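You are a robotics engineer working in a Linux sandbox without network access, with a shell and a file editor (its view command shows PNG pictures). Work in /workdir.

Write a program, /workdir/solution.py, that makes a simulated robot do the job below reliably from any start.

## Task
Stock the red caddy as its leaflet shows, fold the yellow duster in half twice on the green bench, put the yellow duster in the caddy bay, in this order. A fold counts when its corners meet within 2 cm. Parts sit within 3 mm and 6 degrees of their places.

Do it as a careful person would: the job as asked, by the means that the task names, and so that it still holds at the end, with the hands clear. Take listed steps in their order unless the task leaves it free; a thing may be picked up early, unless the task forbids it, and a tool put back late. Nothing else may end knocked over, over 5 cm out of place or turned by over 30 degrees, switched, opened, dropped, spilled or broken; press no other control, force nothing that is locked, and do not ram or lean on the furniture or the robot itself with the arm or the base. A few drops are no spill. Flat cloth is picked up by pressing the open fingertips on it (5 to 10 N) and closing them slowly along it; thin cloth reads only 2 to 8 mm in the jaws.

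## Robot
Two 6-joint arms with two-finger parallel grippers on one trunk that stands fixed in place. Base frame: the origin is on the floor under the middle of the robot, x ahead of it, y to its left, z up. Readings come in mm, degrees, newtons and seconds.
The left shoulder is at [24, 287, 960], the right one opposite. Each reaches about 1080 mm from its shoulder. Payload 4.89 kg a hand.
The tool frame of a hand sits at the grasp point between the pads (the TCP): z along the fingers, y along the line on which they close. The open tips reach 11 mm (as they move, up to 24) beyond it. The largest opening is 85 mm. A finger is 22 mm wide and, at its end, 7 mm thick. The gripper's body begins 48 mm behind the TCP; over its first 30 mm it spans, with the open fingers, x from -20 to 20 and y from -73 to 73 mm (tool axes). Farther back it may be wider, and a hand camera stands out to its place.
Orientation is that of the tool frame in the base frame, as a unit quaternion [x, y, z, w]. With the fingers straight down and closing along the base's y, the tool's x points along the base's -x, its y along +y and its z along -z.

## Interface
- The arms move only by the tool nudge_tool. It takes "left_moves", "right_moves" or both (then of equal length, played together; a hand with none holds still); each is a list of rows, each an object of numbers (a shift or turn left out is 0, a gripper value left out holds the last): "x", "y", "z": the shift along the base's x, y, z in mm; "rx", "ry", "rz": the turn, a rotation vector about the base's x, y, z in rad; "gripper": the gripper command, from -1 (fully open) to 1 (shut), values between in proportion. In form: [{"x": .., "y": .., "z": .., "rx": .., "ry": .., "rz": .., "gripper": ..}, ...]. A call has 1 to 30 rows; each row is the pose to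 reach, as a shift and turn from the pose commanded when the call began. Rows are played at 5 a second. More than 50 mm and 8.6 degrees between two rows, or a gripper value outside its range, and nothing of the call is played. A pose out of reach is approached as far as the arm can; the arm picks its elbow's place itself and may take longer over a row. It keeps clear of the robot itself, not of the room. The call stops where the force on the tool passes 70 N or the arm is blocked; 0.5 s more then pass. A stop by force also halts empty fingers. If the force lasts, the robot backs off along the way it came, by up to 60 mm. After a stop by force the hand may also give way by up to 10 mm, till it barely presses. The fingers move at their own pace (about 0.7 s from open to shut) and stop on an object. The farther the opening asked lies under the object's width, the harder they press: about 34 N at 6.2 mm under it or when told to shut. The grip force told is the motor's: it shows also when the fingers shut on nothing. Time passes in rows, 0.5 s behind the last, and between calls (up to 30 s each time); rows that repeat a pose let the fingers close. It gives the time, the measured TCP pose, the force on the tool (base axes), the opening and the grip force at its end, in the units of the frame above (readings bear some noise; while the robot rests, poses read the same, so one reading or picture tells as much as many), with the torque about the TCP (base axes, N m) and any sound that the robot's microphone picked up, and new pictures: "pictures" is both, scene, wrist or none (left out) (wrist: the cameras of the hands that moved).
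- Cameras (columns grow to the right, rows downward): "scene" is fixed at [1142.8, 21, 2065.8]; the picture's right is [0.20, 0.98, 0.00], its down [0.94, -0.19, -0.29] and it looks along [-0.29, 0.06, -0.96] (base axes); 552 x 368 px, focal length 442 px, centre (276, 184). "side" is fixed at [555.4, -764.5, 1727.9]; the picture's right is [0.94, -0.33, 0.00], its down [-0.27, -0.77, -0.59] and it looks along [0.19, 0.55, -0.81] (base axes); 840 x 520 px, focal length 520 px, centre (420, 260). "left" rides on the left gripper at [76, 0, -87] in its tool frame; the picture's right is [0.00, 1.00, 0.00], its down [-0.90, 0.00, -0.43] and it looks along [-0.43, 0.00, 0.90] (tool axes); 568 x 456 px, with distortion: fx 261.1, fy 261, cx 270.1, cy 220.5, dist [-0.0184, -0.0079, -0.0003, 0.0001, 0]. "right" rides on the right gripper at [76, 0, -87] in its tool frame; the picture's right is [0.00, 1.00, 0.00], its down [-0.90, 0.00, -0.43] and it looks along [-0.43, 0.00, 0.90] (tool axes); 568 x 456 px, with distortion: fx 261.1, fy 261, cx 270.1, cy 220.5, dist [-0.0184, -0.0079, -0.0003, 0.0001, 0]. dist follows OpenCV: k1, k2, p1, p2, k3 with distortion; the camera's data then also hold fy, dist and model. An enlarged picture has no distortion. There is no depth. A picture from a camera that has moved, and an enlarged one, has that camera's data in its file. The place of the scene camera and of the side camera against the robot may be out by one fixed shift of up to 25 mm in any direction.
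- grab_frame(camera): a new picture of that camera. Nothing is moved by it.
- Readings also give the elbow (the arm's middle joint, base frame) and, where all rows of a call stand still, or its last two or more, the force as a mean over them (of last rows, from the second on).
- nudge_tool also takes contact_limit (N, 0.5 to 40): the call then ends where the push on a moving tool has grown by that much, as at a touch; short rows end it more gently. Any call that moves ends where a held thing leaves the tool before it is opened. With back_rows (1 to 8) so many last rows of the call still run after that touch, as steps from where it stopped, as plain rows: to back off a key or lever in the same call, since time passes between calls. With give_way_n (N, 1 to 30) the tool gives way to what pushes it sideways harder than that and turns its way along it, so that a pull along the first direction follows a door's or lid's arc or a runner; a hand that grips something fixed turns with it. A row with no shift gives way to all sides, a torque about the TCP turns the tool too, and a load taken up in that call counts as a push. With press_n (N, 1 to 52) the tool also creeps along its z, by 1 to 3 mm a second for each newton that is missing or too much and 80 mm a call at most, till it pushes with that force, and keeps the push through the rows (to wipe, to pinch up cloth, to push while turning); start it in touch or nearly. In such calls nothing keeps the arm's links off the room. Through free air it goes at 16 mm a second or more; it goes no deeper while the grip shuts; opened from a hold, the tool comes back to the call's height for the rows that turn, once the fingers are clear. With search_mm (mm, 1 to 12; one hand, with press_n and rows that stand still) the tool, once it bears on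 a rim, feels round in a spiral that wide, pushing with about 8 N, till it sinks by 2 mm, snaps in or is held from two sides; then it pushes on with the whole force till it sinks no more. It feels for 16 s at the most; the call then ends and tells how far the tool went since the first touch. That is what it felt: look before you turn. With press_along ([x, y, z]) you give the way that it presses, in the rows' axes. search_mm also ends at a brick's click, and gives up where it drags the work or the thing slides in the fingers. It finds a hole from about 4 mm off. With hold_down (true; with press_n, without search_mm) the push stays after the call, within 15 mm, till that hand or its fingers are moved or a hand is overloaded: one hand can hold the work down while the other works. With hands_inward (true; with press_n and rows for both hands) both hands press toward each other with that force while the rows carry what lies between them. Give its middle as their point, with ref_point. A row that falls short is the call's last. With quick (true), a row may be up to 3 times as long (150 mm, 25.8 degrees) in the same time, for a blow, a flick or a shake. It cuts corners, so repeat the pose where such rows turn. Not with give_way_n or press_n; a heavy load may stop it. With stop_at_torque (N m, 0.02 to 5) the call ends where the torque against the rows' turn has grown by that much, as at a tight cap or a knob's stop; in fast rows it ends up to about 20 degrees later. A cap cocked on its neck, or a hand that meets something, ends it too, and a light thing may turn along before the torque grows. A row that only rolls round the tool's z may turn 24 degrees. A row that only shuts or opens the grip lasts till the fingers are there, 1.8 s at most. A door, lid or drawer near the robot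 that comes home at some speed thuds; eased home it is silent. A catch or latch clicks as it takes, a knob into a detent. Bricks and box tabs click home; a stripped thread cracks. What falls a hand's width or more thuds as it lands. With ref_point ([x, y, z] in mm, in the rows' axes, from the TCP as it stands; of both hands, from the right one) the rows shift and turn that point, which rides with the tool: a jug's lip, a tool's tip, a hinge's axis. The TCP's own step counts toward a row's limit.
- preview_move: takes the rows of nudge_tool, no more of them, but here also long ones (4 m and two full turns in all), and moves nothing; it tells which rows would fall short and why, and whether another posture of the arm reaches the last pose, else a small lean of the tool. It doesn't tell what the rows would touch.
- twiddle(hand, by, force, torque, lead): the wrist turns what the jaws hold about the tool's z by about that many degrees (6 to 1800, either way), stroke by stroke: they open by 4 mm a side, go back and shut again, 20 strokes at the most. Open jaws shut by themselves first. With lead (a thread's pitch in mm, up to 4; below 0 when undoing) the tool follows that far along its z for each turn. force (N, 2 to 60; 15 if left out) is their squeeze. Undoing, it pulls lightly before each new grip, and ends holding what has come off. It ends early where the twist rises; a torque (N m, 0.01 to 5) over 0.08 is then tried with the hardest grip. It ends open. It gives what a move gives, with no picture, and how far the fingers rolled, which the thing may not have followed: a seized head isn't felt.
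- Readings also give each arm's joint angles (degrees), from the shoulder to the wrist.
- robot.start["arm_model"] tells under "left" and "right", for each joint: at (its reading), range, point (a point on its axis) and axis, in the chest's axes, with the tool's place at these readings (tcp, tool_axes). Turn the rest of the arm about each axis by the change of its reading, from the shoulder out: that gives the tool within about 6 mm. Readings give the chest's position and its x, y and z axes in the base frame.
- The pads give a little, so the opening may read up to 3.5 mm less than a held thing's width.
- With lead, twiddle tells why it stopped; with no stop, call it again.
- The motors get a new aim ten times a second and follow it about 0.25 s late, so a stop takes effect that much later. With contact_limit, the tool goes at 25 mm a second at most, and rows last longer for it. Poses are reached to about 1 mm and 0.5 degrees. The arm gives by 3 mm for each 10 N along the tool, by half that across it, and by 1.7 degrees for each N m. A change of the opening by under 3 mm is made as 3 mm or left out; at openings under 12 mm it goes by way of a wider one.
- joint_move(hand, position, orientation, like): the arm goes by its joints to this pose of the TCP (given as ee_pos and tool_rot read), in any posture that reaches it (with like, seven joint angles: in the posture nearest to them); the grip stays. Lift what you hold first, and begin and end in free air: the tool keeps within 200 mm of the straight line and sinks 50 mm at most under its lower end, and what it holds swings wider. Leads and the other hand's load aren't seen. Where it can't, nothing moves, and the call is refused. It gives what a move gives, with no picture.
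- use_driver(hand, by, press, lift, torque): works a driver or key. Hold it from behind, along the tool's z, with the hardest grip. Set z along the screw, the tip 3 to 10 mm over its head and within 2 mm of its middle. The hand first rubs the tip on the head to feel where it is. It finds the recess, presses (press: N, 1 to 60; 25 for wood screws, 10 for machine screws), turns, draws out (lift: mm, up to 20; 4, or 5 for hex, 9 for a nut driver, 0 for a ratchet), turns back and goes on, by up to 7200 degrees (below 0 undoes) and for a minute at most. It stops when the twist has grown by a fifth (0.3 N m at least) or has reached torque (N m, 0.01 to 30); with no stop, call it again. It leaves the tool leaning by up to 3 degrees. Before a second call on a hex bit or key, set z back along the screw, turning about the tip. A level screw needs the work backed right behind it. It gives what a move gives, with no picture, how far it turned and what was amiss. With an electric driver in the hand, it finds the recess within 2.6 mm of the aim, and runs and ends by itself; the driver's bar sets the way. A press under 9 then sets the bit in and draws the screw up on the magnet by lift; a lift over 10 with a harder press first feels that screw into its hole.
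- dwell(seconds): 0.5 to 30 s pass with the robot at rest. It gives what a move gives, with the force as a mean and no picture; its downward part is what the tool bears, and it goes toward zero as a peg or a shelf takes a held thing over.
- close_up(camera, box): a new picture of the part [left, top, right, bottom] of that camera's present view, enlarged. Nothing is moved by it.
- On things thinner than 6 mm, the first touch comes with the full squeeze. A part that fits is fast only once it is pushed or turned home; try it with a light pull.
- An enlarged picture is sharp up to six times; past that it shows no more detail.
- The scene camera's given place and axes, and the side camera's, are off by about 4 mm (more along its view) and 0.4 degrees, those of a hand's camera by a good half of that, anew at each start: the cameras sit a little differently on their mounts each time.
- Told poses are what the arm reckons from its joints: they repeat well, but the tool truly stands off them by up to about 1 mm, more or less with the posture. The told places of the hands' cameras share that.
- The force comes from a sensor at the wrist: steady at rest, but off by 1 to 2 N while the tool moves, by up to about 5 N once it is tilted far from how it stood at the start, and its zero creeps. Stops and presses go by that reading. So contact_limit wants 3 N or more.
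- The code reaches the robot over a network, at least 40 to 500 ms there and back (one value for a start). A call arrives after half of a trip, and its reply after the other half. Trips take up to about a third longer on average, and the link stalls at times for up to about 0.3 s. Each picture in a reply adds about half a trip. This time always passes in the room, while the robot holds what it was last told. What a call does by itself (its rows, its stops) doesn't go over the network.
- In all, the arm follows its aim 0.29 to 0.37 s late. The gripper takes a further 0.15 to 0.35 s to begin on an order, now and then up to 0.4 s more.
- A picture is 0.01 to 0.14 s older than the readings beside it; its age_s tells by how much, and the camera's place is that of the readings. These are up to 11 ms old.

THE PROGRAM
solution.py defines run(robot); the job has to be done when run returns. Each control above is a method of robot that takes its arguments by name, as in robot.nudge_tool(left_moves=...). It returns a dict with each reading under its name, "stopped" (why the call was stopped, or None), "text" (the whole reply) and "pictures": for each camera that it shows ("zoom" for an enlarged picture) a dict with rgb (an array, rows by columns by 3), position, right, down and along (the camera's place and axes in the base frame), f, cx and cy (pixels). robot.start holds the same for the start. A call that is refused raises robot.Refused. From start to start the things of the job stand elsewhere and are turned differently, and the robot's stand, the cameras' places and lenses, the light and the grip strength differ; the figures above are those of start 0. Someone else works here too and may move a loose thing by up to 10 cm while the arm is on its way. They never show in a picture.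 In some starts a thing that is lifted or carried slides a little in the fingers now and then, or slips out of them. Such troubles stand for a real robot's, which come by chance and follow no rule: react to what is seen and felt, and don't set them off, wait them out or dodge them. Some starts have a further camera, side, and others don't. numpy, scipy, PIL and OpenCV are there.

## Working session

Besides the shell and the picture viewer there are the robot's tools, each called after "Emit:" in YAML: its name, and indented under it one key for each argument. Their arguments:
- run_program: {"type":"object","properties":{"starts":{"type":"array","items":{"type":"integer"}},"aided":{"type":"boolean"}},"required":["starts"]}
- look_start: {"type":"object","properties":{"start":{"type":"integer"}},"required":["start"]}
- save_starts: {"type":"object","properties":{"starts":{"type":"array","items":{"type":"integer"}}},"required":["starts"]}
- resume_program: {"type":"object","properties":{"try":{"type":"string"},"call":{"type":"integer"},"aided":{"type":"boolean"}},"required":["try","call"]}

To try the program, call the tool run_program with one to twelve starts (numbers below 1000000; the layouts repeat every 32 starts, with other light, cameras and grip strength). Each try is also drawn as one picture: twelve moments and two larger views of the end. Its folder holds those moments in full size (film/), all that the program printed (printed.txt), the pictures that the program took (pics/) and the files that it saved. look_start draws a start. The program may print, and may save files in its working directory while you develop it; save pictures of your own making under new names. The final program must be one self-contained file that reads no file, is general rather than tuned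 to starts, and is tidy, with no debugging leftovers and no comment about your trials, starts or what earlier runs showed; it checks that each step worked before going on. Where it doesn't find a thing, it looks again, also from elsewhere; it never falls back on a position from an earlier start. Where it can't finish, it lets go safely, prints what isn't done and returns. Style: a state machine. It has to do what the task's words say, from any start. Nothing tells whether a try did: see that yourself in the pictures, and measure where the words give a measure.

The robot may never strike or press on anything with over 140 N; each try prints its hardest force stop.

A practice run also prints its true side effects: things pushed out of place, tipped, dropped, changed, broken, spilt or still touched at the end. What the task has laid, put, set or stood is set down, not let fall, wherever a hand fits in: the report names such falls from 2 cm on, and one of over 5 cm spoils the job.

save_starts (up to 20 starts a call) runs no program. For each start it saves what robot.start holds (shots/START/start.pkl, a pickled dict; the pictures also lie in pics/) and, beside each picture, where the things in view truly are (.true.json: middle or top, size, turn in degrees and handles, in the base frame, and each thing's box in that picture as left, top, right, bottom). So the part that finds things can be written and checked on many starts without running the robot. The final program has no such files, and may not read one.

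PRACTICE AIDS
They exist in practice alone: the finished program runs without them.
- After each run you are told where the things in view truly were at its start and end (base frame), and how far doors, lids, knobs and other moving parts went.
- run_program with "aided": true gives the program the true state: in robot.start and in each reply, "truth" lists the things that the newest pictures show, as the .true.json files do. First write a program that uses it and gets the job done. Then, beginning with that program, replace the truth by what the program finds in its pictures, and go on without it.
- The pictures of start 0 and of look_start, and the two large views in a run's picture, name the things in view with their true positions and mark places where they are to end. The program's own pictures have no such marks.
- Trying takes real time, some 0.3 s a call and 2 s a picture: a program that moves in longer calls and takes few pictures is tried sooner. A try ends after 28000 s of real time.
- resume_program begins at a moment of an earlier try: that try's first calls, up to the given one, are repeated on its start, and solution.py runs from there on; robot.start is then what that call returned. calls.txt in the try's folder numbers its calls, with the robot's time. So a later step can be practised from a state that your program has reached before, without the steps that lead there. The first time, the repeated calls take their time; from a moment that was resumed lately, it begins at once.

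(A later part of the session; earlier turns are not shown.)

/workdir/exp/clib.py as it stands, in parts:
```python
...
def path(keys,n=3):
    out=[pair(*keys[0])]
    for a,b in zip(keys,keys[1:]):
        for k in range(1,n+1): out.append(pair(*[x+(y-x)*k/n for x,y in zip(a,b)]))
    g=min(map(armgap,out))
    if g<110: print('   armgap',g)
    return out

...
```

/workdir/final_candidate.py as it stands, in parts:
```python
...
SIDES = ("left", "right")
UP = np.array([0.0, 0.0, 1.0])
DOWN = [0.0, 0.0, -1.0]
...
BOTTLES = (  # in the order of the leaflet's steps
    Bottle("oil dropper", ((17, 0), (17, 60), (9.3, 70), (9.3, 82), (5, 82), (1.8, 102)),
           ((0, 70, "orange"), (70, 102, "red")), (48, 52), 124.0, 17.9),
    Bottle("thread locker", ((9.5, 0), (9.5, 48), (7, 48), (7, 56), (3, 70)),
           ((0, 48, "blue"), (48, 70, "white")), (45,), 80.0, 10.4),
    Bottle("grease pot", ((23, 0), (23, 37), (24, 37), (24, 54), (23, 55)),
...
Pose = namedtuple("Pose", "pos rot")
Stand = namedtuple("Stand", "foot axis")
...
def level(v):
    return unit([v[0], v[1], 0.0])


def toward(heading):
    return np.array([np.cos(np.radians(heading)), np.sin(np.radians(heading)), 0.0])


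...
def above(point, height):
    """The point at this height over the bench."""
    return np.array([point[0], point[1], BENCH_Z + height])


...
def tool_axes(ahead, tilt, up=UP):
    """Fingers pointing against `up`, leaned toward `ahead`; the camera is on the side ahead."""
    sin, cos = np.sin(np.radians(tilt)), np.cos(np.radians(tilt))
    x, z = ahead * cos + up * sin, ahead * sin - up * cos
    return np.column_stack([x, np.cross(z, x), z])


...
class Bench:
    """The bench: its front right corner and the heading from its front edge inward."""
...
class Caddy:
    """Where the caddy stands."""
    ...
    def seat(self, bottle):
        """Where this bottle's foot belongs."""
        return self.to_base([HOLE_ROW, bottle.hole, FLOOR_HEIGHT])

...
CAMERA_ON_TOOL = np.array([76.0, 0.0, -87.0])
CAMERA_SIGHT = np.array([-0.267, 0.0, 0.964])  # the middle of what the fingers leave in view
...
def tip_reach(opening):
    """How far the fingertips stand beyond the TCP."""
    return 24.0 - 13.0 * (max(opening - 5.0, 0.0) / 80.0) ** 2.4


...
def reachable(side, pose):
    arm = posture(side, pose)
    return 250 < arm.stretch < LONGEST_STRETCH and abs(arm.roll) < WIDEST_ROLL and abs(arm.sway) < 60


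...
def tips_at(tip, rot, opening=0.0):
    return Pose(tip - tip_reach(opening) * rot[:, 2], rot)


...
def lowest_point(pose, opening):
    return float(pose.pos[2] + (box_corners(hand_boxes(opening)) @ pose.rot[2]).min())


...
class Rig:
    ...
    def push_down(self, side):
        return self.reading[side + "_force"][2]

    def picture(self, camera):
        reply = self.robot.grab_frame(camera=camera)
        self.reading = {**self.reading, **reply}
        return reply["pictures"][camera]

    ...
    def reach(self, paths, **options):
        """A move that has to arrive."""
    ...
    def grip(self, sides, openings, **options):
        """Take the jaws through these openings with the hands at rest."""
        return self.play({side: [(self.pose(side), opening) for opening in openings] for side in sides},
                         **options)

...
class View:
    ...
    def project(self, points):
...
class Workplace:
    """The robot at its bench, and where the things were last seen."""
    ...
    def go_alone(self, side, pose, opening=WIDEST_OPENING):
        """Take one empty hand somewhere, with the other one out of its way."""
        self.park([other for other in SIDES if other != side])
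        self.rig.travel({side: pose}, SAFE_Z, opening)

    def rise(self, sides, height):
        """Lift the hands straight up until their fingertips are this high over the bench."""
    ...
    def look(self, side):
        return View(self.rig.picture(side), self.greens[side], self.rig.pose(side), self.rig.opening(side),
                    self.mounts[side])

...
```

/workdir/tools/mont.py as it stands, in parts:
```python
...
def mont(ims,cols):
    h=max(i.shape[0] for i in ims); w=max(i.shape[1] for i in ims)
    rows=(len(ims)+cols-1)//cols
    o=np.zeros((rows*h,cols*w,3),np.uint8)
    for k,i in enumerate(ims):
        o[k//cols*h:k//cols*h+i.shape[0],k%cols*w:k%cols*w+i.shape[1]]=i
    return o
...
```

Emit:
run_program:
  starts: [2009,2011,2003,2013,2016,2020,2023,2026,2029,2032,2038,2047]

```text
start 2009: the program ran to its end; ended at 491 s after 195 calls; force stops 0; side effects: none; picture: runs/075_start2009/film.png
truly, at the start (base frame, mm): oil dropper middle [630.0, -527.0, 791.0], turned 49.0 degrees; thread locker middle [764.0, -83.0, 775.0], turned -167.0 degrees; grease pot middle [654.0, -307.0, 767.0], turned -75.0 degrees; sealant stick middle [669.0, -372.0, 777.0], turned -87.0 degrees; leak tester middle [648.0, -125.0, 787.0], turned 58.0 degrees; graphite puffer middle [763.0, -510.0, 778.0], turned 136.0 degrees; yellow duster middle [817.0, 187.0, 742.0], its own corners [[650.0, 296.0, 741.0], [690.0, 40.0, 741.0], [984.0, 62.0, 741.0], [940.0, 355.0, 741.0]], 94% lying open; green bench top [946.0, 10.0, 740.0], turned -90.0 degrees; caddy bay top [824.0, -290.0, 744.0], turned -90.0 degrees; red caddy middle [856.0, -290.0, 753.0], turned -90.0 degrees
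truly, at the end (base frame, mm): oil dropper middle [966.0, -166.0, 795.0], turned -79.0 degrees; thread locker middle [966.0, -210.0, 779.0], turned -119.0 degrees; grease pot middle [966.0, -260.0, 771.0], turned 108.0 degrees; sealant stick middle [965.0, -311.0, 781.0], turned 42.0 degrees; leak tester middle [965.0, -361.0, 791.0], turned -78.0 degrees; graphite puffer middle [965.0, -414.0, 782.0], turned 48.0 degrees; yellow duster middle [816.0, -247.0, 749.0], its own corners [[751.0, -180.0, 760.0], [751.0, -179.0, 763.0], [752.0, -181.0, 764.0], [747.0, -174.0, 745.0]], 26% lying open; green bench top [946.0, 10.0, 740.0], turned -90.0 degrees; caddy bay top [824.0, -290.0, 744.0], turned -90.0 degrees
The job is done.

start 2011: the program ran to its end; ended at 646 s after 238 calls; force stops 0; side effects: none; picture: runs/075_start2011/film.png
truly, at the start (base frame, mm): oil dropper middle [796.0, -290.0, 791.0], turned 132.0 degrees; thread locker middle [704.0, -111.0, 775.0], turned -34.0 degrees; grease pot middle [715.0, 23.0, 767.0], turned -84.0 degrees; sealant stick middle [681.0, -178.0, 777.0], turned 81.0 degrees; leak tester middle [852.0, 136.0, 787.0], turned -69.0 degrees; graphite puffer middle [755.0, 95.0, 778.0], turned 126.0 degrees; yellow duster middle [848.0, 339.0, 742.0], its own corners [[669.0, 426.0, 741.0], [741.0, 177.0, 741.0], [1029.0, 236.0, 741.0], [949.0, 521.0, 741.0]], 94% lying open; green bench top [996.0, 210.0, 740.0], turned -90.0 degrees; caddy bay top [873.0, -90.0, 744.0], turned -90.0 degrees
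truly, at the end (base frame, mm): oil dropper middle [1016.0, 33.0, 795.0], turned 147.0 degrees; thread locker middle [1016.0, -10.0, 779.0], turned -135.0 degrees; grease pot middle [1016.0, -61.0, 771.0], turned -76.0 degrees; sealant stick middle [1015.0, -113.0, 781.0], turned -33.0 degrees; leak tester middle [1015.0, -163.0, 791.0], turned -5.0 degrees; graphite puffer middle [1015.0, -216.0, 782.0], turned 141.0 degrees; yellow duster middle [863.0, -95.0, 748.0], its own corners [[791.0, -26.0, 746.0], [796.0, -19.0, 750.0], [795.0, -24.0, 752.0], [792.0, -25.0, 745.0]], 27% lying open; green bench top [996.0, 210.0, 740.0], turned -90.0 degrees; caddy bay top [874.0, -90.0, 744.0], turned -90.0 degrees
LOWER: the leak tester did not go down to its place
The job is done.

start 2003: the program ran to its end; ended at 568 s after 221 calls; force stops 0; side effects: none; picture: runs/075_start2003/film.png
truly, at the start (base frame, mm): oil dropper middle [697.0, -193.0, 791.0], turned -112.0 degrees; thread locker middle [747.0, 105.0, 775.0], turned 57.0 degrees; grease pot middle [734.0, -391.0, 767.0], turned 100.0 degrees; sealant stick middle [698.0, -127.0, 777.0], turned 109.0 degrees; leak tester middle [857.0, 99.0, 787.0], turned 91.0 degrees; graphite puffer middle [727.0, -79.0, 778.0], turned 12.0 degrees; yellow duster middle [884.0, 300.0, 742.0], its own corners [[702.0, 380.0, 741.0], [783.0, 134.0, 741.0], [1069.0, 204.0, 741.0], [978.0, 486.0, 741.0]], 94% lying open; green bench top [996.0, 160.0, 740.0], turned -90.0 degrees; caddy bay top [873.0, -140.0, 744.0], turned -90.0 degrees
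truly, at the end (base frame, mm): oil dropper middle [1014.0, -16.0, 795.0], turned 120.0 degrees; thread locker middle [1015.0, -59.0, 779.0], turned 74.0 degrees; grease pot middle [1014.0, -111.0, 771.0], turned -20.0 degrees; sealant stick middle [1015.0, -161.0, 781.0], turned 141.0 degrees; leak tester middle [1014.0, -212.0, 791.0], turned 153.0 degrees; graphite puffer middle [1014.0, -266.0, 782.0], turned -107.0 degrees; yellow duster middle [864.0, -141.0, 749.0], its own corners [[791.0, -75.0, 746.0], [793.0, -69.0, 752.0], [791.0, -74.0, 754.0], [789.0, -78.0, 745.0]], 27% lying open; green bench top [996.0, 160.0, 740.0], turned -90.0 degrees; caddy bay top [873.0, -140.0, 744.0], turned -90.0 degrees
LOWER: the leak tester did not go down to its place
The job is done.

start 2013: the program ran to its end; ended at 482 s after 188 calls; force stops 0; side effects: none; picture: runs/075_start2013/film.png
truly, at the start (base frame, mm): oil dropper middle [769.0, -383.0, 791.0], turned 23.0 degrees; thread locker middle [670.0, -32.0, 775.0], turned -161.0 degrees; grease pot middle [717.0, -191.0, 767.0], turned -85.0 degrees; sealant stick middle [689.0, -341.0, 777.0], turned 48.0 degrees; leak tester middle [766.0, 28.0, 787.0], turned -100.0 degrees; graphite puffer middle [689.0, -92.0, 778.0], turned 52.0 degrees; yellow duster middle [886.0, 244.0, 742.0], its own corners [[776.0, 410.0, 741.0], [712.0, 159.0, 741.0], [990.0, 64.0, 741.0], [1065.0, 350.0, 741.0]], 94% lying open; green bench top [996.0, 110.0, 740.0], turned -90.0 degrees; caddy bay top [873.0, -190.0, 744.0], turned -90.0 degrees
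truly, at the end (base frame, mm): oil dropper middle [1014.0, -67.0, 795.0], turned -113.0 degrees; thread locker middle [1015.0, -111.0, 779.0], turned 41.0 degrees; grease pot middle [1015.0, -160.0, 771.0], turned 139.0 degrees; sealant stick middle [1014.0, -212.0, 781.0], turned -56.0 degrees; leak tester middle [1015.0, -263.0, 791.0], turned -84.0 degrees; graphite puffer middle [1015.0, -315.0, 782.0], turned -76.0 degrees; yellow duster middle [865.0, -194.0, 750.0], its own corners [[795.0, -126.0, 750.0], [795.0, -120.0, 752.0], [794.0, -125.0, 754.0], [798.0, -125.0, 745.0]], 27% lying open; green bench top [996.0, 110.0, 740.0], turned -90.0 degrees; caddy bay top [873.0, -190.0, 744.0], turned -90.0 degrees
The job is done.

start 2016: the program ran to its end; ended at 505 s after 213 calls; force stops 0; side effects: none; picture: runs/075_start2016/film.png
truly, at the start (base frame, mm): oil dropper middle [701.0, -442.0, 791.0], turned 124.0 degrees; thread locker middle [804.0, -12.0, 775.0], turned -23.0 degrees; grease pot middle [663.0, -286.0, 767.0], turned -109.0 degrees; sealant stick middle [640.0, -454.0, 777.0], turned 31.0 degrees; leak tester middle [668.0, -77.0, 787.0], turned -7.0 degrees; graphite puffer middle [640.0, -187.0, 778.0], turned 154.0 degrees; yellow duster middle [830.0, 210.0, 742.0], its own corners [[649.0, 292.0, 741.0], [727.0, 45.0, 741.0], [1013.0, 111.0, 741.0], [927.0, 394.0, 741.0]], 94% lying open; green bench top [946.0, 60.0, 740.0], turned -90.0 degrees; caddy bay top [823.0, -240.0, 744.0], turned -90.0 degrees; red caddy middle [856.0, -240.0, 753.0], turned -90.0 degrees
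truly, at the end (base frame, mm): oil dropper middle [964.0, -115.0, 795.0], turned -8.0 degrees; thread locker middle [964.0, -160.0, 779.0], turned 26.0 degrees; grease pot middle [965.0, -210.0, 771.0], turned 124.0 degrees; sealant stick middle [964.0, -262.0, 781.0], turned 167.0 degrees; leak tester middle [964.0, -312.0, 791.0], turned -143.0 degrees; graphite puffer middle [964.0, -365.0, 782.0], turned 46.0 degrees; yellow duster middle [811.0, -243.0, 747.0], its own corners [[740.0, -170.0, 747.0], [741.0, -172.0, 751.0], [742.0, -176.0, 753.0], [741.0, -171.0, 745.0]], 27% lying open; green bench top [946.0, 60.0, 740.0], turned -90.0 degrees; caddy bay top [823.0, -240.0, 744.0], turned -90.0 degrees
CARRY: stopped in row 7 (right hand): the held thing left the tool; the commanded pose is now the measured one
The job is done.

start 2020: the program ran to its end; ended at 450 s after 192 calls; force stops 0; side effects: none; picture: runs/075_start2020/film.png
truly, at the start (base frame, mm): oil dropper middle [673.0, -289.0, 791.0], turned 71.0 degrees; thread locker middle [796.0, -369.0, 775.0], turned -170.0 degrees; grease pot middle [704.0, -138.0, 767.0], turned -17.0 degrees; sealant stick middle [854.0, 1.0, 777.0], turned 85.0 degrees; leak tester middle [703.0, 3.0, 787.0], turned -143.0 degrees; graphite puffer middle [725.0, -66.0, 778.0], turned 83.0 degrees; yellow duster middle [851.0, 280.0, 742.0], its own corners [[742.0, 446.0, 741.0], [676.0, 196.0, 741.0], [954.0, 98.0, 741.0], [1031.0, 384.0, 741.0]], 94% lying open; green bench top [996.0, 110.0, 740.0], turned -90.0 degrees; caddy bay top [873.0, -190.0, 744.0], turned -90.0 degrees
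truly, at the end (base frame, mm): oil dropper middle [1014.0, -67.0, 795.0], turned -72.0 degrees; thread locker middle [1014.0, -111.0, 779.0], turned -114.0 degrees; grease pot middle [1015.0, -161.0, 771.0], turned 8.0 degrees; sealant stick middle [1015.0, -213.0, 781.0], turned 116.0 degrees; leak tester middle [1014.0, -263.0, 791.0], turned 137.0 degrees; graphite puffer middle [1015.0, -316.0, 782.0], turned -37.0 degrees; yellow duster middle [863.0, -177.0, 748.0], its own corners [[795.0, -105.0, 747.0], [794.0, -104.0, 751.0], [793.0, -106.0, 752.0], [794.0, -106.0, 745.0]], 27% lying open; green bench top [996.0, 110.0, 740.0], turned -90.0 degrees; caddy bay top [873.0, -190.0, 744.0], turned -90.0 degrees
The job is done.

start 2023: the program ran to its end; ended at 526 s after 195 calls; force stops 0; side effects: none; picture: runs/075_start2023/film.png
truly, at the start (base frame, mm): oil dropper middle [682.0, -394.0, 791.0], turned 53.0 degrees; thread locker middle [803.0, -400.0, 775.0], turned -12.0 degrees; grease pot middle [644.0, -156.0, 767.0], turned -156.0 degrees; sealant stick middle [668.0, -246.0, 777.0], turned -62.0 degrees; leak tester middle [710.0, 5.0, 787.0], turned -36.0 degrees; graphite puffer middle [632.0, -39.0, 778.0], turned 117.0 degrees; yellow duster middle [828.0, 277.0, 742.0], its own corners [[671.0, 399.0, 741.0], [690.0, 140.0, 741.0], [984.0, 139.0, 741.0], [964.0, 434.0, 741.0]], 94% lying open; green bench top [946.0, 110.0, 740.0], turned -90.0 degrees; caddy bay top [823.0, -190.0, 744.0], turned -90.0 degrees
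truly, at the end (base frame, mm): oil dropper middle [965.0, -66.0, 795.0], turned -84.0 degrees; thread locker middle [964.0, -111.0, 779.0], turned -113.0 degrees; grease pot middle [964.0, -160.0, 771.0], turned 62.0 degrees; sealant stick middle [965.0, -212.0, 781.0], turned -154.0 degrees; leak tester middle [965.0, -262.0, 791.0], turned -156.0 degrees; graphite puffer middle [965.0, -315.0, 782.0], turned -11.0 degrees; yellow duster middle [811.0, -193.0, 748.0], its own corners [[737.0, -125.0, 747.0], [742.0, -119.0, 750.0], [740.0, -127.0, 753.0], [737.0, -125.0, 745.0]], 27% lying open; green bench top [946.0, 110.0, 740.0], turned -90.0 degrees; caddy bay top [823.0, -190.0, 744.0], turned -90.0 degrees
The job is done.

start 2026: the program ran to its end; ended at 459 s after 190 calls; force stops 0; side effects: none; picture: runs/075_start2026/film.png
truly, at the start (base frame, mm): oil dropper middle [650.0, -168.0, 791.0], turned -102.0 degrees; thread locker middle [719.0, 102.0, 775.0], turned 103.0 degrees; grease pot middle [650.0, -72.0, 767.0], turned -100.0 degrees; sealant stick middle [773.0, -341.0, 777.0], turned -165.0 degrees; leak tester middle [641.0, 123.0, 787.0], turned -80.0 degrees; graphite puffer middle [811.0, 146.0, 778.0], turned 82.0 degrees; yellow duster middle [804.0, 351.0, 742.0], its own corners [[620.0, 426.0, 741.0], [708.0, 182.0, 741.0], [992.0, 260.0, 741.0], [893.0, 539.0, 741.0]], 94% lying open; green bench top [946.0, 210.0, 740.0], turned -90.0 degrees; caddy bay top [823.0, -90.0, 744.0], turned -90.0 degrees; red caddy middle [856.0, -90.0, 753.0], turned -90.0 degrees
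truly, at the end (base frame, mm): oil dropper middle [965.0, 33.0, 795.0], turned 106.0 degrees; thread locker middle [965.0, -11.0, 779.0], turned 103.0 degrees; grease pot middle [965.0, -61.0, 771.0], turned 116.0 degrees; sealant stick middle [965.0, -113.0, 781.0], turned 107.0 degrees; leak tester middle [964.0, -163.0, 791.0], turned -72.0 degrees; graphite puffer middle [965.0, -216.0, 782.0], turned 106.0 degrees; yellow duster middle [812.0, -91.0, 748.0], its own corners [[744.0, -21.0, 747.0], [739.0, -19.0, 750.0], [739.0, -22.0, 752.0], [744.0, -21.0, 745.0]], 27% lying open; green bench top [946.0, 210.0, 740.0], turned -90.0 degrees; caddy bay top [823.0, -90.0, 744.0], turned -90.0 degrees
The job is done.

start 2029: the program ran to its end; ended at 495 s after 200 calls; force stops 0; side effects: none; picture: runs/075_start2029/film.png
truly, at the start (base frame, mm): oil dropper middle [657.0, -283.0, 791.0], turned -70.0 degrees; thread locker middle [637.0, 39.0, 775.0], turned 67.0 degrees; grease pot middle [649.0, -44.0, 767.0], turned -12.0 degrees; sealant stick middle [734.0, -420.0, 777.0], turned -27.0 degrees; leak tester middle [727.0, 25.0, 787.0], turned 44.0 degrees; graphite puffer middle [621.0, 144.0, 778.0], turned -22.0 degrees; yellow duster middle [802.0, 275.0, 742.0], its own corners [[630.0, 374.0, 741.0], [684.0, 121.0, 741.0], [975.0, 160.0, 741.0], [916.0, 449.0, 741.0]], 94% lying open; green bench top [946.0, 110.0, 740.0], turned -90.0 degrees; caddy bay top [823.0, -190.0, 744.0], turned -90.0 degrees; red caddy middle [856.0, -190.0, 753.0], turned -90.0 degrees
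truly, at the end (base frame, mm): oil dropper middle [965.0, -66.0, 795.0], turned 107.0 degrees; thread locker middle [965.0, -111.0, 779.0], turned -53.0 degrees; grease pot middle [965.0, -161.0, 771.0], turned -156.0 degrees; sealant stick middle [965.0, -213.0, 781.0], turned -114.0 degrees; leak tester middle [964.0, -263.0, 791.0], turned 60.0 degrees; graphite puffer middle [965.0, -315.0, 782.0], turned 1.0 degrees; yellow duster middle [812.0, -190.0, 748.0], its own corners [[741.0, -118.0, 747.0], [744.0, -117.0, 751.0], [744.0, -120.0, 753.0], [741.0, -120.0, 745.0]], 27% lying open; green bench top [946.0, 110.0, 740.0], turned -90.0 degrees; caddy bay top [823.0, -190.0, 744.0], turned -90.0 degrees
The job is done.

start 2032: the program ran to its end; ended at 546 s after 211 calls; force stops 0; side effects: none; picture: runs/075_start2032/film.png
truly, at the start (base frame, mm): oil dropper middle [689.0, -380.0, 791.0], turned 33.0 degrees; thread locker middle [646.0, -37.0, 775.0], turned 175.0 degrees; grease pot middle [661.0, -140.0, 767.0], turned -97.0 degrees; sealant stick middle [677.0, -275.0, 777.0], turned -100.0 degrees; leak tester middle [663.0, 86.0, 787.0], turned -172.0 degrees; graphite puffer middle [733.0, 65.0, 778.0], turned 60.0 degrees; yellow duster middle [798.0, 338.0, 742.0], its own corners [[618.0, 421.0, 741.0], [694.0, 174.0, 741.0], [981.0, 238.0, 741.0], [896.0, 522.0, 741.0]], 94% lying open; green bench top [946.0, 160.0, 740.0], turned -90.0 degrees; caddy bay top [823.0, -140.0, 744.0], turned -90.0 degrees; red caddy middle [856.0, -140.0, 753.0], turned -90.0 degrees
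truly, at the end (base frame, mm): oil dropper middle [966.0, -18.0, 795.0], turned -104.0 degrees; thread locker middle [965.0, -61.0, 779.0], turned 114.0 degrees; grease pot middle [966.0, -110.0, 771.0], turned 118.0 degrees; sealant stick middle [965.0, -163.0, 781.0], turned 164.0 degrees; leak tester middle [966.0, -212.0, 791.0], turned -159.0 degrees; graphite puffer middle [965.0, -265.0, 782.0], turned 92.0 degrees; yellow duster middle [814.0, -143.0, 748.0], its own corners [[744.0, -73.0, 747.0], [746.0, -70.0, 751.0], [745.0, -72.0, 753.0], [744.0, -74.0, 745.0]], 27% lying open; green bench top [946.0, 160.0, 740.0], turned -90.0 degrees; caddy bay top [823.0, -140.0, 744.0], turned -90.0 degrees
CARRY: stopped in row 23 (right hand): the held thing left the tool; the commanded pose is now the measured one
The job is done.

start 2038: the program ran to its end; ended at 550 s after 195 calls; force stops 0; side effects: none; picture: runs/075_start2038/film.png
truly, at the start (base frame, mm): oil dropper middle [717.0, -338.0, 791.0], turned 61.0 degrees; thread locker middle [768.0, 7.0, 775.0], turned -81.0 degrees; grease pot middle [682.0, -171.0, 767.0], turned 178.0 degrees; sealant stick middle [715.0, -236.0, 777.0], turned -5.0 degrees; leak tester middle [823.0, 41.0, 787.0], turned -82.0 degrees; graphite puffer middle [662.0, -38.0, 778.0], turned 28.0 degrees; yellow duster middle [852.0, 242.0, 742.0], its own corners [[751.0, 413.0, 741.0], [674.0, 166.0, 741.0], [947.0, 56.0, 741.0], [1037.0, 338.0, 741.0]], 94% lying open; green bench top [996.0, 110.0, 740.0], turned -90.0 degrees; caddy bay top [873.0, -190.0, 744.0], turned -90.0 degrees; red caddy middle [906.0, -190.0, 753.0], turned -90.0 degrees
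truly, at the end (base frame, mm): oil dropper middle [1014.0, -67.0, 795.0], turned -71.0 degrees; thread locker middle [1016.0, -110.0, 779.0], turned -56.0 degrees; grease pot middle [1016.0, -161.0, 771.0], turned 89.0 degrees; sealant stick middle [1015.0, -213.0, 781.0], turned -117.0 degrees; leak tester middle [1015.0, -262.0, 791.0], turned -65.0 degrees; graphite puffer middle [1014.0, -316.0, 782.0], turned -108.0 degrees; yellow duster middle [863.0, -175.0, 747.0], its own corners [[787.0, -109.0, 747.0], [793.0, -102.0, 749.0], [792.0, -108.0, 752.0], [788.0, -109.0, 745.0]], 28% lying open; green bench top [996.0, 110.0, 740.0], turned -90.0 degrees; caddy bay top [873.0, -190.0, 744.0], turned -90.0 degrees
The job is done.

start 2047: the program ran to its end; ended at 756 s after 273 calls; force stops 0; side effects: none; picture: runs/075_start2047/film.png
truly, at the start (base frame, mm): oil dropper middle [702.0, -93.0, 791.0], turned 49.0 degrees; thread locker middle [717.0, 16.0, 775.0], turned -10.0 degrees; grease pot middle [692.0, -188.0, 767.0], turned -64.0 degrees; sealant stick middle [704.0, -420.0, 777.0], turned -9.0 degrees; leak tester middle [823.0, 13.0, 787.0], turned -40.0 degrees; graphite puffer middle [673.0, -30.0, 778.0], turned -131.0 degrees; yellow duster middle [812.0, 277.0, 742.0], its own corners [[653.0, 397.0, 741.0], [675.0, 139.0, 741.0], [970.0, 141.0, 741.0], [947.0, 436.0, 741.0]], 94% lying open; green bench top [996.0, 110.0, 740.0], turned -90.0 degrees; caddy bay top [873.0, -190.0, 744.0], turned -90.0 degrees; red caddy middle [906.0, -190.0, 753.0], turned -90.0 degrees
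truly, at the end (base frame, mm): oil dropper middle [1015.0, -67.0, 795.0], turned -75.0 degrees; thread locker middle [1015.0, -111.0, 779.0], turned -106.0 degrees; grease pot middle [1015.0, -160.0, 771.0], turned 141.0 degrees; sealant stick middle [1015.0, -212.0, 781.0], turned -118.0 degrees; leak tester middle [1015.0, -262.0, 791.0], turned -19.0 degrees; graphite puffer middle [1015.0, -315.0, 782.0], turned 94.0 degrees; yellow duster middle [862.0, -178.0, 748.0], its own corners [[789.0, -112.0, 747.0], [792.0, -103.0, 750.0], [791.0, -107.0, 752.0], [789.0, -112.0, 745.0]], 27% lying open; green bench top [996.0, 110.0, 740.0], turned -90.0 degrees; caddy bay top [873.0, -190.0, 744.0], turned -90.0 degrees
LOWER: the oil dropper did not go down to its place
CARRY: stopped in row 8 (right hand): the held thing left the tool; the commanded pose is now the measured one
CARRY: stopped in row 20 (right hand): the held thing left the tool; the commanded pose is now the measured one
The job is done.
```

```bash
cd /workdir; ls runs/075_start2009 runs/075_start2009/pics | tail -30; tail -32 runs/075_start2009/calls.txt | cut -c1-170; cat tools/mont.py
```

```text
147_left.json
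147_left.png
149_left.json
149_left.png
150_right.json
150_right.png
161_left.json
161_left.png
162_right.json
162_right.png
164_left.json
164_left.png
165_right.json
165_right.png
172_left.json
172_left.png
181_left.json
181_left.png
189_left.json
189_left.png
191_left.json
191_left.png
198_left.json
198_left.png
207_left.json
207_left.png
216_left.json
216_left.png
232_left.json
232_left.png
164 406.1 s grab_frame
165 409.0 s nudge_tool
166 410.1 s nudge_tool
167 412.3 s nudge_tool
168 416.7 s nudge_tool
169 418.0 s nudge_tool
170 419.0 s nudge_tool
171 423.6 s nudge_tool
172 423.8 s grab_frame
173 428.3 s nudge_tool
174 429.3 s nudge_tool
175 431.6 s nudge_tool
176 433.2 s nudge_tool
177 434.4 s nudge_tool
178 435.5 s nudge_tool
179 439.3 s nudge_tool
180 439.5 s grab_frame
181 444.9 s nudge_tool
182 447.4 s nudge_tool
183 449.2 s nudge_tool
184 451.4 s nudge_tool
185 455.0 s nudge_tool
186 461.9 s nudge_tool
187 465.9 s nudge_tool
188 471.2 s nudge_tool
189 472.9 s nudge_tool
190 475.3 s nudge_tool
191 476.7 s nudge_tool
192 480.6 s nudge_tool
193 484.8 s nudge_tool
194 485.0 s grab_frame
195 491.0 s nudge_tool
import cv2, numpy as np, sys
def mont(ims,cols):
    h=max(i.shape[0] for i in ims); w=max(i.shape[1] for i in ims)
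    rows=(len(ims)+cols-1)//cols
    o=np.zeros((rows*h,cols*w,3),np.uint8)
    for k,i in enumerate(ims):
        o[k//cols*h:k//cols*h+i.shape[0],k%cols*w:k%cols*w+i.shape[1]]=i
    return o
if __name__=='__main__':
    out,cols,scale=sys.argv[1],int(sys.argv[2]),float(sys.argv[3])
    ims=[]
    for f in sys.argv[4:]:
        i=cv2.imread(f); i=cv2.resize(i,None,fx=scale,fy=scale,interpolation=cv2.INTER_AREA if scale<1 else cv2.INTER_CUBIC)
        cv2.putText(i,f.split('/')[-1][:-4],(4,14),0,0.45,(0,0,255),1); ims.append(i)
    cv2.imwrite(out,mont(ims,cols))
```

View /workdir/runs/075_start2009/film.png

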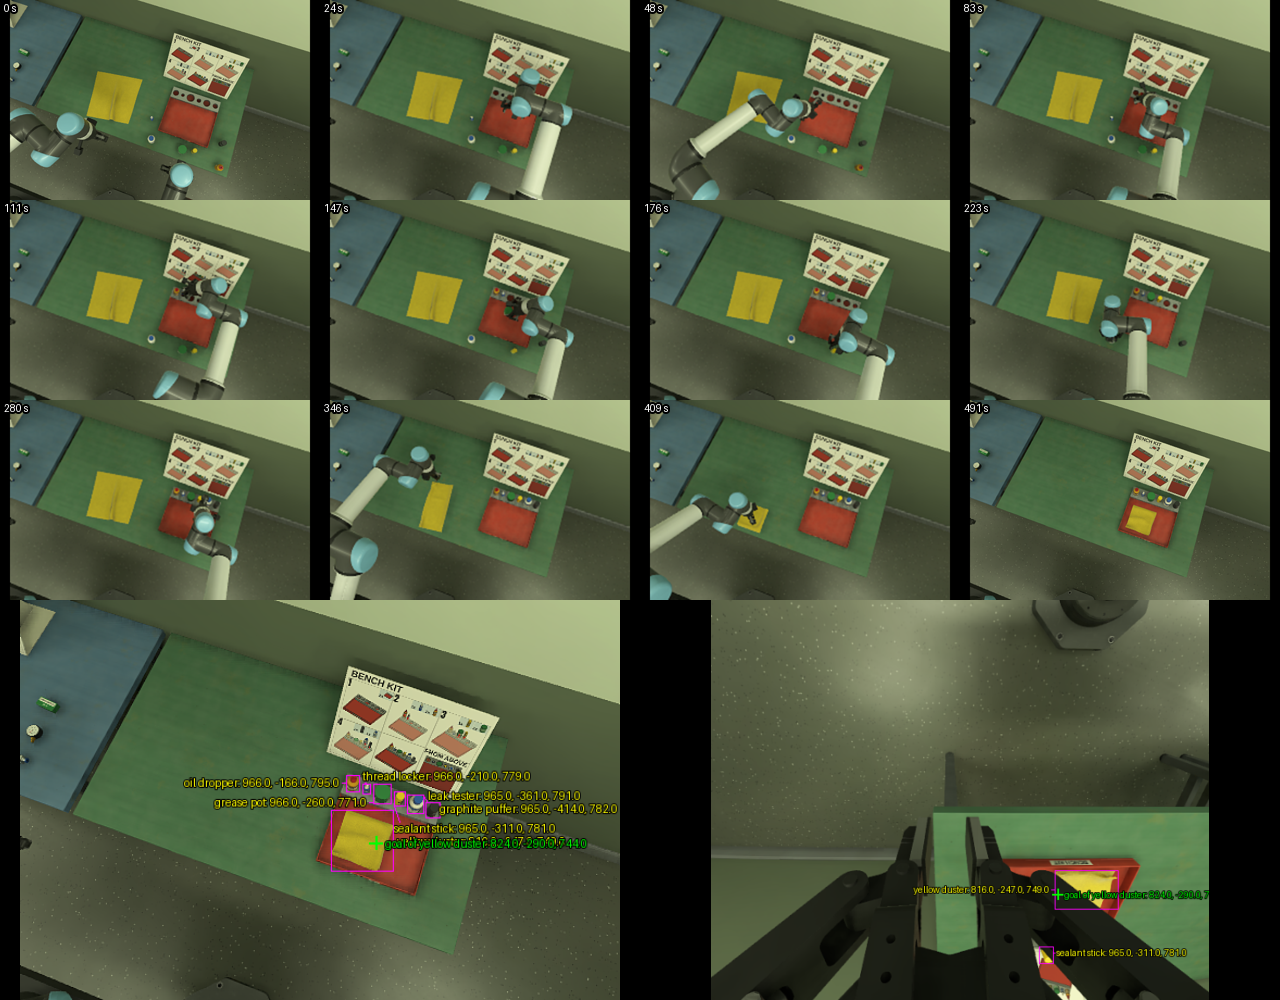

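```bash
cd /workdir; python3 - <<'E'
import cv2,numpy as np,glob,sys
sys.path.insert(0,'tools')
from mont import mont
ims=[]
for d,fs in (('075_start2009',['198','207','216','232']),):
    for f in fs:
        i=cv2.imread(f'runs/{d}/pics/{f}_left.png'); 
        hsv=cv2.cvtColor(i,cv2.COLOR_BGR2HSV); m=((hsv[...,0]>18)&(hsv[...,0]<36)&(hsv[...,1]>100)).astype(np.uint8)
        c=max(cv2.findContours(m,0,1)[0],key=cv2.contourArea); x,y,w,h=cv2.boundingRect(c); cx,cy=x+w//2,y+h//2
        ims.append(cv2.resize(i[max(cy-95,0):cy+95,cx-95:cx+95],None,fx=3,fy=3,interpolation=cv2.INTER_CUBIC))
cv2.imwrite('pics/c2009.png',mont(ims,2))
E
ls runs/075_start2009/film
```

```text
00_0s.png
01_24s.png
02_48s.png
03_83s.png
04_111s.png
05_147s.png
06_176s.png
07_223s.png
08_280s.png
09_346s.png
10_409s.png
11_491s.png
```

View /workdir/pics/c2009.png

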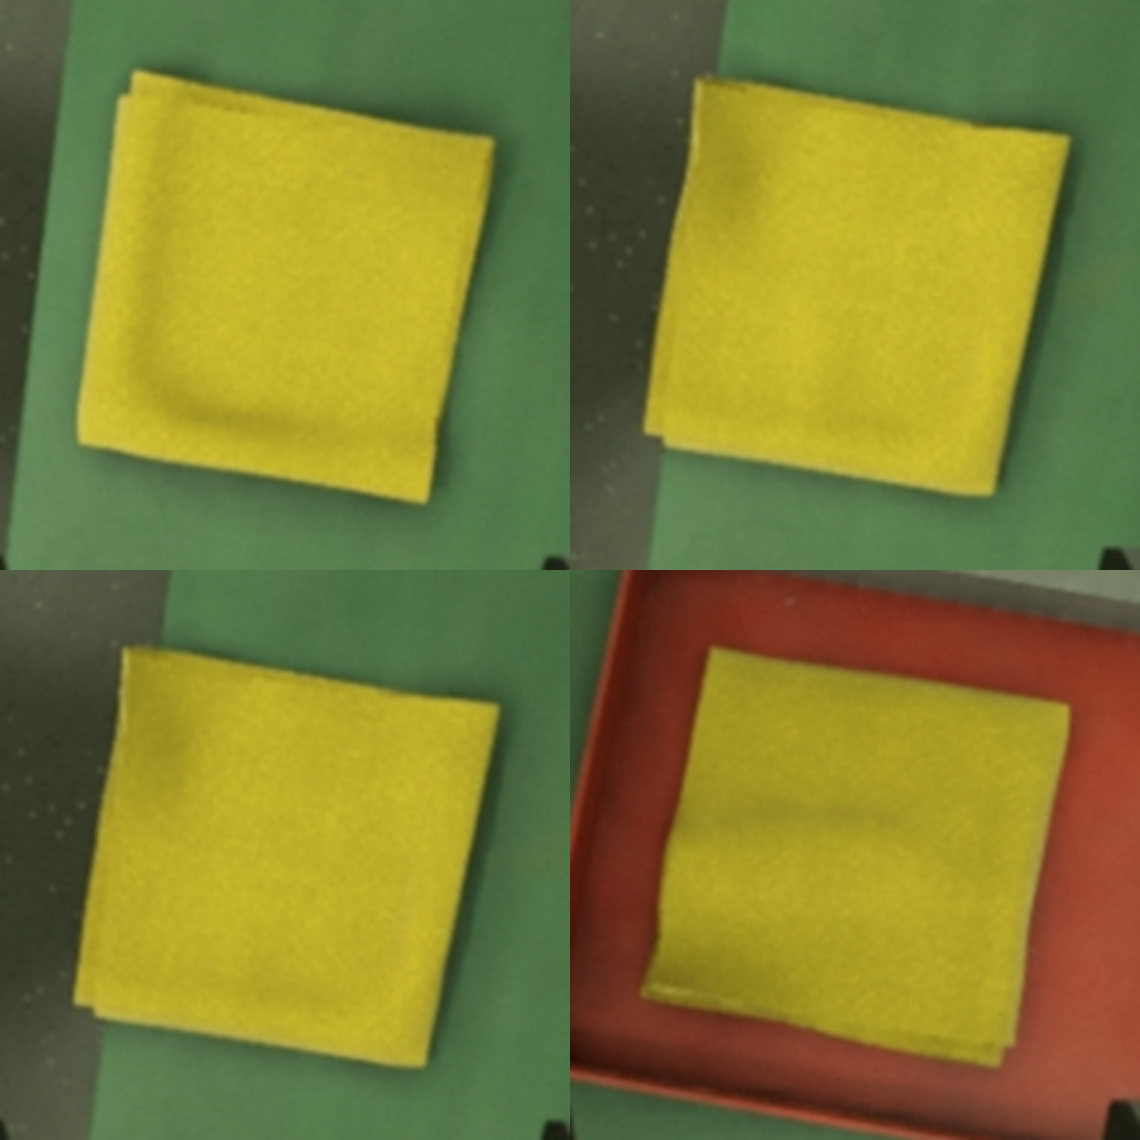

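```bash
cd /workdir; cat > exp/peek.py <<'E'


def _duster(rig):
    rig.picture('scene')
    for t in rig.reading['truth']:
        if t['name']=='yellow duster':
            c=np.array(t['own_corners']); print(c.tolist(),'top',t['top_z'],'gap %.0f'%max(np.linalg.norm(a-b) for a in c for b in c)); return c
def run(robot):
    place=Workplace(robot); rig=place.rig
    place.caddy=Caddy(824,-290,0); place.bench=Bench((597,-590),0); place.stands={b:Stand(place.caddy.seat(b),UP) for b in BOTTLES}
    c=_duster(rig).mean(axis=0)
    for h,d in ((0,130),(-45,130),(-90,130)):
        rot=tool_axes(toward(h),42)
        pose=Pose(c-rot@(CAMERA_ON_TOOL+(d+40)*CAMERA_SIGHT),rot)
        print(reachable('left',pose),lowest_point(pose,85))
        if reachable('left',pose):
            place.go_alone('left',pose); v=place.look('left'); px=v.project(c[None])[0]
            robot.close_up(camera='left',box=[int(px[0]-70),int(px[1]-55),int(px[0]+70),int(px[1]+55)])
E
sed -i "s/place=Workplace(robot); rig=place.rig/place=Workplace(robot); rig=place.rig/" exp/peek.py; ./mk exp/peek.py
```

```text
(no output)
```

Emit:
resume_program:
  try: "075_start2009"
  call: 172
  aided: true

```text
start 2009: the program ran to its end; ended at 446 s after 11 calls; force stops 0; side effects: none; picture: runs/076_start2009/film.png
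truly, at the start (base frame, mm): oil dropper middle [630.0, -527.0, 791.0], turned 49.0 degrees; thread locker middle [764.0, -83.0, 775.0], turned -167.0 degrees; grease pot middle [654.0, -307.0, 767.0], turned -75.0 degrees; sealant stick middle [669.0, -372.0, 777.0], turned -87.0 degrees; leak tester middle [648.0, -125.0, 787.0], turned 58.0 degrees; graphite puffer middle [763.0, -510.0, 778.0], turned 136.0 degrees; yellow duster middle [817.0, 187.0, 742.0], its own corners [[650.0, 296.0, 741.0], [690.0, 40.0, 741.0], [984.0, 62.0, 741.0], [940.0, 355.0, 741.0]], 94% lying open; green bench top [946.0, 10.0, 740.0], turned -90.0 degrees; caddy bay top [824.0, -290.0, 744.0], turned -90.0 degrees; red caddy middle [856.0, -290.0, 753.0], turned -90.0 degrees
truly, at the end (base frame, mm): oil dropper middle [966.0, -166.0, 795.0], turned -79.0 degrees; thread locker middle [966.0, -210.0, 779.0], turned -119.0 degrees; grease pot middle [966.0, -260.0, 771.0], turned 108.0 degrees; sealant stick middle [965.0, -311.0, 781.0], turned 42.0 degrees; leak tester middle [965.0, -361.0, 791.0], turned -78.0 degrees; graphite puffer middle [965.0, -414.0, 782.0], turned 48.0 degrees; yellow duster middle [662.0, 137.0, 745.0], its own corners [[590.0, 203.0, 744.0], [595.0, 202.0, 765.0], [596.0, 201.0, 767.0], [592.0, 208.0, 741.0]], 25% lying open; green bench top [946.0, 10.0, 740.0], turned -90.0 degrees; caddy bay top [824.0, -290.0, 744.0], turned -90.0 degrees
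[[590.0, 203.0, 744.0], [595.0, 202.0, 765.0], [596.0, 201.0, 767.0], [592.0, 208.0, 741.0]] top 767.0 gap 27
True 775.3658565718587
True 775.3658565718587
True 775.3658565718587
```

```bash
cd /workdir; ls runs/076_start2009/pics | grep png | tail -9; python3 tools/mont.py pics/z.png 3 0.75 $(ls runs/076_start2009/pics/*zoom*.png | tail -3)
```

```text
209_left.png
210_scene.png
212_left.png
213_zoom.png
216_left.png
217_zoom.png
219_left.png
220_zoom.png
```

View /workdir/pics/z.png

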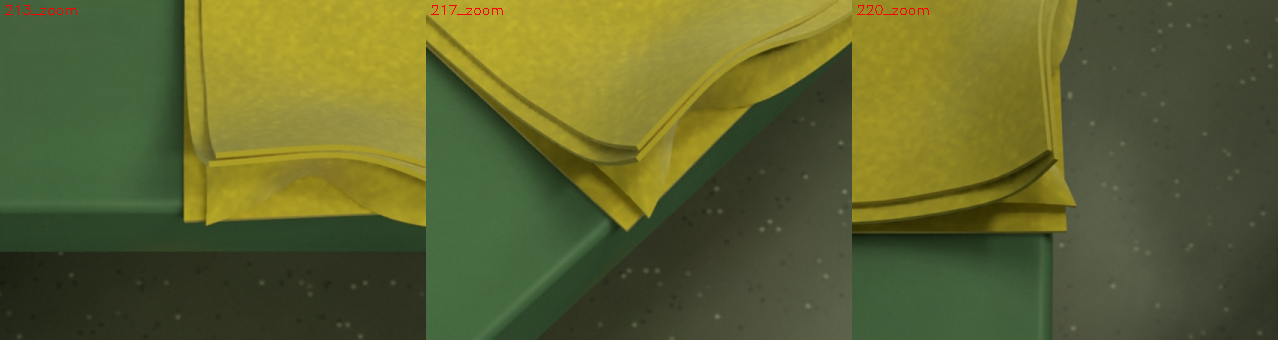

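Emit:
resume_program:
  try: "075_start2009"
  call: 164
  aided: true

```text
start 2009: the program ran to its end; ended at 420 s after 8 calls; force stops 0; side effects: none; picture: runs/077_start2009/film.png
truly, at the start (base frame, mm): oil dropper middle [630.0, -527.0, 791.0], turned 49.0 degrees; thread locker middle [764.0, -83.0, 775.0], turned -167.0 degrees; grease pot middle [654.0, -307.0, 767.0], turned -75.0 degrees; sealant stick middle [669.0, -372.0, 777.0], turned -87.0 degrees; leak tester middle [648.0, -125.0, 787.0], turned 58.0 degrees; graphite puffer middle [763.0, -510.0, 778.0], turned 136.0 degrees; yellow duster middle [817.0, 187.0, 742.0], its own corners [[650.0, 296.0, 741.0], [690.0, 40.0, 741.0], [984.0, 62.0, 741.0], [940.0, 355.0, 741.0]], 94% lying open; green bench top [946.0, 10.0, 740.0], turned -90.0 degrees; caddy bay top [824.0, -290.0, 744.0], turned -90.0 degrees; red caddy middle [856.0, -290.0, 753.0], turned -90.0 degrees
truly, at the end (base frame, mm): oil dropper middle [966.0, -166.0, 795.0], turned -79.0 degrees; thread locker middle [966.0, -210.0, 779.0], turned -119.0 degrees; grease pot middle [966.0, -260.0, 771.0], turned 108.0 degrees; sealant stick middle [965.0, -311.0, 781.0], turned 42.0 degrees; leak tester middle [965.0, -361.0, 791.0], turned -78.0 degrees; graphite puffer middle [965.0, -414.0, 782.0], turned 48.0 degrees; yellow duster middle [698.0, 141.0, 745.0], its own corners [[764.0, 212.0, 744.0], [764.0, 210.0, 764.0], [762.0, 208.0, 765.0], [770.0, 210.0, 741.0]], 25% lying open; green bench top [946.0, 10.0, 740.0], turned -90.0 degrees; caddy bay top [824.0, -290.0, 744.0], turned -90.0 degrees
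[[764.0, 212.0, 744.0], [764.0, 210.0, 764.0], [762.0, 208.0, 765.0], [770.0, 210.0, 741.0]] top 765.0 gap 25
False 774.6158565718587
True 774.6158565718587
True 774.6158565718587
```

```bash
cd /workdir; sed -n 108,165p runs/075_start2009/calls.txt | tr '\n' ';' | sed 's/ s nudge_tool//g'; ls runs/077_start2009/pics | grep png | tail -7; python3 tools/mont.py pics/z.png 3 0.75 $(ls runs/077_start2009/pics/*zoom*.png | tail -3)
```

```text
108 270.4;109 271.8;110 272.0 s grab_frame;111 279.8;112 283.2;113 283.4 s grab_frame;114 290.7;115 290.9 s grab_frame;116 291.2 s grab_frame;117 295.3;118 295.4 s grab_frame;119 300.9;120 301.1 s grab_frame;121 301.4 s grab_frame;122 302.9;123 305.1;124 307.3;125 316.3;126 317.7;127 319.2;128 325.8;129 330.4;130 330.6 s grab_frame;131 331.0 s grab_frame;132 334.2;133 334.3 s grab_frame;134 334.7 s grab_frame;135 336.7;136 339.5;137 340.9;138 346.4;139 350.2;140 350.4 s grab_frame;141 354.8;142 355.8;143 358.1;144 360.5;145 361.7;146 362.9;147 366.3;148 366.5 s grab_frame;149 372.0;150 374.4;151 376.2;152 378.4;153 382.1;154 386.7;155 386.9 s grab_frame;156 390.9;157 391.1 s grab_frame;158 393.3;159 395.7;160 397.1;161 398.5;162 403.8;163 406.0;164 406.1 s grab_frame;165 409.0;200_left.png
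201_scene.png
204_left.png
205_zoom.png
207_left.png
208_zoom.png
```

View /workdir/pics/z.png

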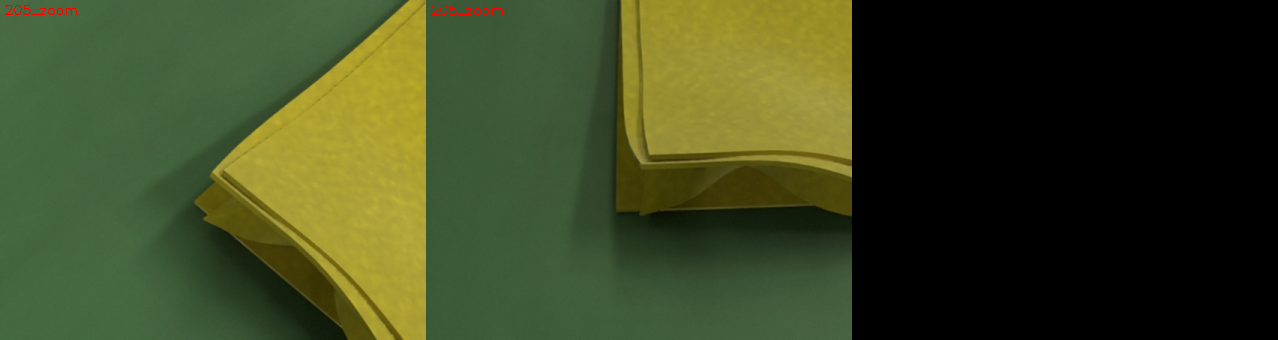

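```bash
cd /workdir; cat > exp/peek.py <<'E'


def _duster(rig):
    rig.picture('scene')
    for t in rig.reading['truth']:
        if t['name']=='yellow duster':
            c=np.array(t['own_corners']); print(c.tolist(),'top',t['top_z']); return c
def _zoom(place,c,hs,side='left'):
    for h in hs:
        rot=tool_axes(toward(h),42)
        pose=Pose(c-rot@(CAMERA_ON_TOOL+170*CAMERA_SIGHT),rot)
        if reachable(side,pose):
            place.go_alone(side,pose); v=place.look(side); px=v.project(c[None])[0]
            place.rig.robot.close_up(camera=side,box=[int(px[0]-70),int(px[1]-55),int(px[0]+70),int(px[1]+55)])
def run(robot):
    place=Workplace(robot); rig=place.rig
    place.caddy=Caddy(824,-290,0); place.bench=Bench((597,-590),0); place.stands={b:Stand(place.caddy.seat(b),UP) for b in BOTTLES}
    P={s:rig.pose(s) for s in SIDES}; print(P['left'].pos,P['right'].pos)
    c=_duster(rig)
    _zoom(place,c[0],(-90,-130))
    tip=P['left'].pos+tip_reach(0)*P['left'].rot[:,2]
    rot=P['left'].rot
    spot=tip+6*level(rot[:,0])
    place.go_alone('left',tips_at(above(spot,60),rot),0.0)
    rig.reach({'left':[tips_at(above(spot,25),rot)]})
    for _ in range(2): rig.grip(['left'],[0]*7,press_n=5,press_along=DOWN); print(lowest_point(rig.pose('left'),0),rig.push_down('left'))
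    place.rise(['left'],80)
    c=_duster(rig)
    _zoom(place,c[0],(-90,-130))
E
./mk exp/peek.py
```

```text
(no output)
```

Emit:
resume_program:
  try: "075_start2009"
  call: 138
  aided: true

```text
start 2009: the program crashed; ended at 357 s after 4 calls; force stops 0; side effects: none; picture: runs/078_start2009/film.png
truly, at the start (base frame, mm): oil dropper middle [630.0, -527.0, 791.0], turned 49.0 degrees; thread locker middle [764.0, -83.0, 775.0], turned -167.0 degrees; grease pot middle [654.0, -307.0, 767.0], turned -75.0 degrees; sealant stick middle [669.0, -372.0, 777.0], turned -87.0 degrees; leak tester middle [648.0, -125.0, 787.0], turned 58.0 degrees; graphite puffer middle [763.0, -510.0, 778.0], turned 136.0 degrees; yellow duster middle [817.0, 187.0, 742.0], its own corners [[650.0, 296.0, 741.0], [690.0, 40.0, 741.0], [984.0, 62.0, 741.0], [940.0, 355.0, 741.0]], 94% lying open; green bench top [946.0, 10.0, 740.0], turned -90.0 degrees; caddy bay top [824.0, -290.0, 744.0], turned -90.0 degrees; red caddy middle [856.0, -290.0, 753.0], turned -90.0 degrees
truly, at the end (base frame, mm): oil dropper middle [966.0, -166.0, 795.0], turned -79.0 degrees; thread locker middle [966.0, -210.0, 779.0], turned -119.0 degrees; grease pot middle [966.0, -260.0, 771.0], turned 108.0 degrees; sealant stick middle [965.0, -311.0, 781.0], turned 42.0 degrees; leak tester middle [965.0, -361.0, 791.0], turned -78.0 degrees; graphite puffer middle [965.0, -414.0, 782.0], turned 48.0 degrees; yellow duster middle [769.0, 150.0, 743.0], its own corners [[906.0, 231.0, 744.0], [620.0, 192.0, 748.0], [614.0, 199.0, 742.0], [907.0, 237.0, 741.0]], 49% lying open; green bench top [946.0, 10.0, 740.0], turned -90.0 degrees; caddy bay top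 [824.0, -290.0, 744.0], turned -90.0 degrees
[898.6 212.2 844.1] [ 440.1 -559.6 1049.9]
[[906.0, 231.0, 744.0], [620.0, 192.0, 748.0], [614.0, 199.0, 742.0], [907.0, 237.0, 741.0]] top 759.0
Traceback (most recent call last):
  File "solution.py", line 1909, in run
    _zoom(place,c[0],(-90,-130))
    ~~~~~^^^^^^^^^^^^^^^^^^^^^^^
  File "solution.py", line 1902, in _zoom
    place.go_alone(side,pose); v=place.look(side); px=v.project(c[None])[0]
                                 ~~~~~~~~~~^^^^^^
  File "solution.py", line 1168, in look
    return View(self.rig.picture(side), self.greens[side], self.rig.pose(side), self.rig.opening(side),
                                        ~~~~~~~~~~~^^^^^^
KeyError: 'left'
```

```bash
cd /workdir; python3 tools/mont.py pics/z.png 2 0.75 $(ls runs/078_start2009/pics/*zoom*.png | tail -4)
```

```text
ls: cannot access 'runs/078_start2009/pics/*zoom*.png': No such file or directory
Traceback (most recent call last):
  File "/workdir/tools/mont.py", line 15, in <module>
    cv2.imwrite(out,mont(ims,cols))
                    ~~~~^^^^^^^^^^
  File "/workdir/tools/mont.py", line 3, in mont
    h=max(i.shape[0] for i in ims); w=max(i.shape[1] for i in ims)
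ValueError: max() iterable argument is empty
```

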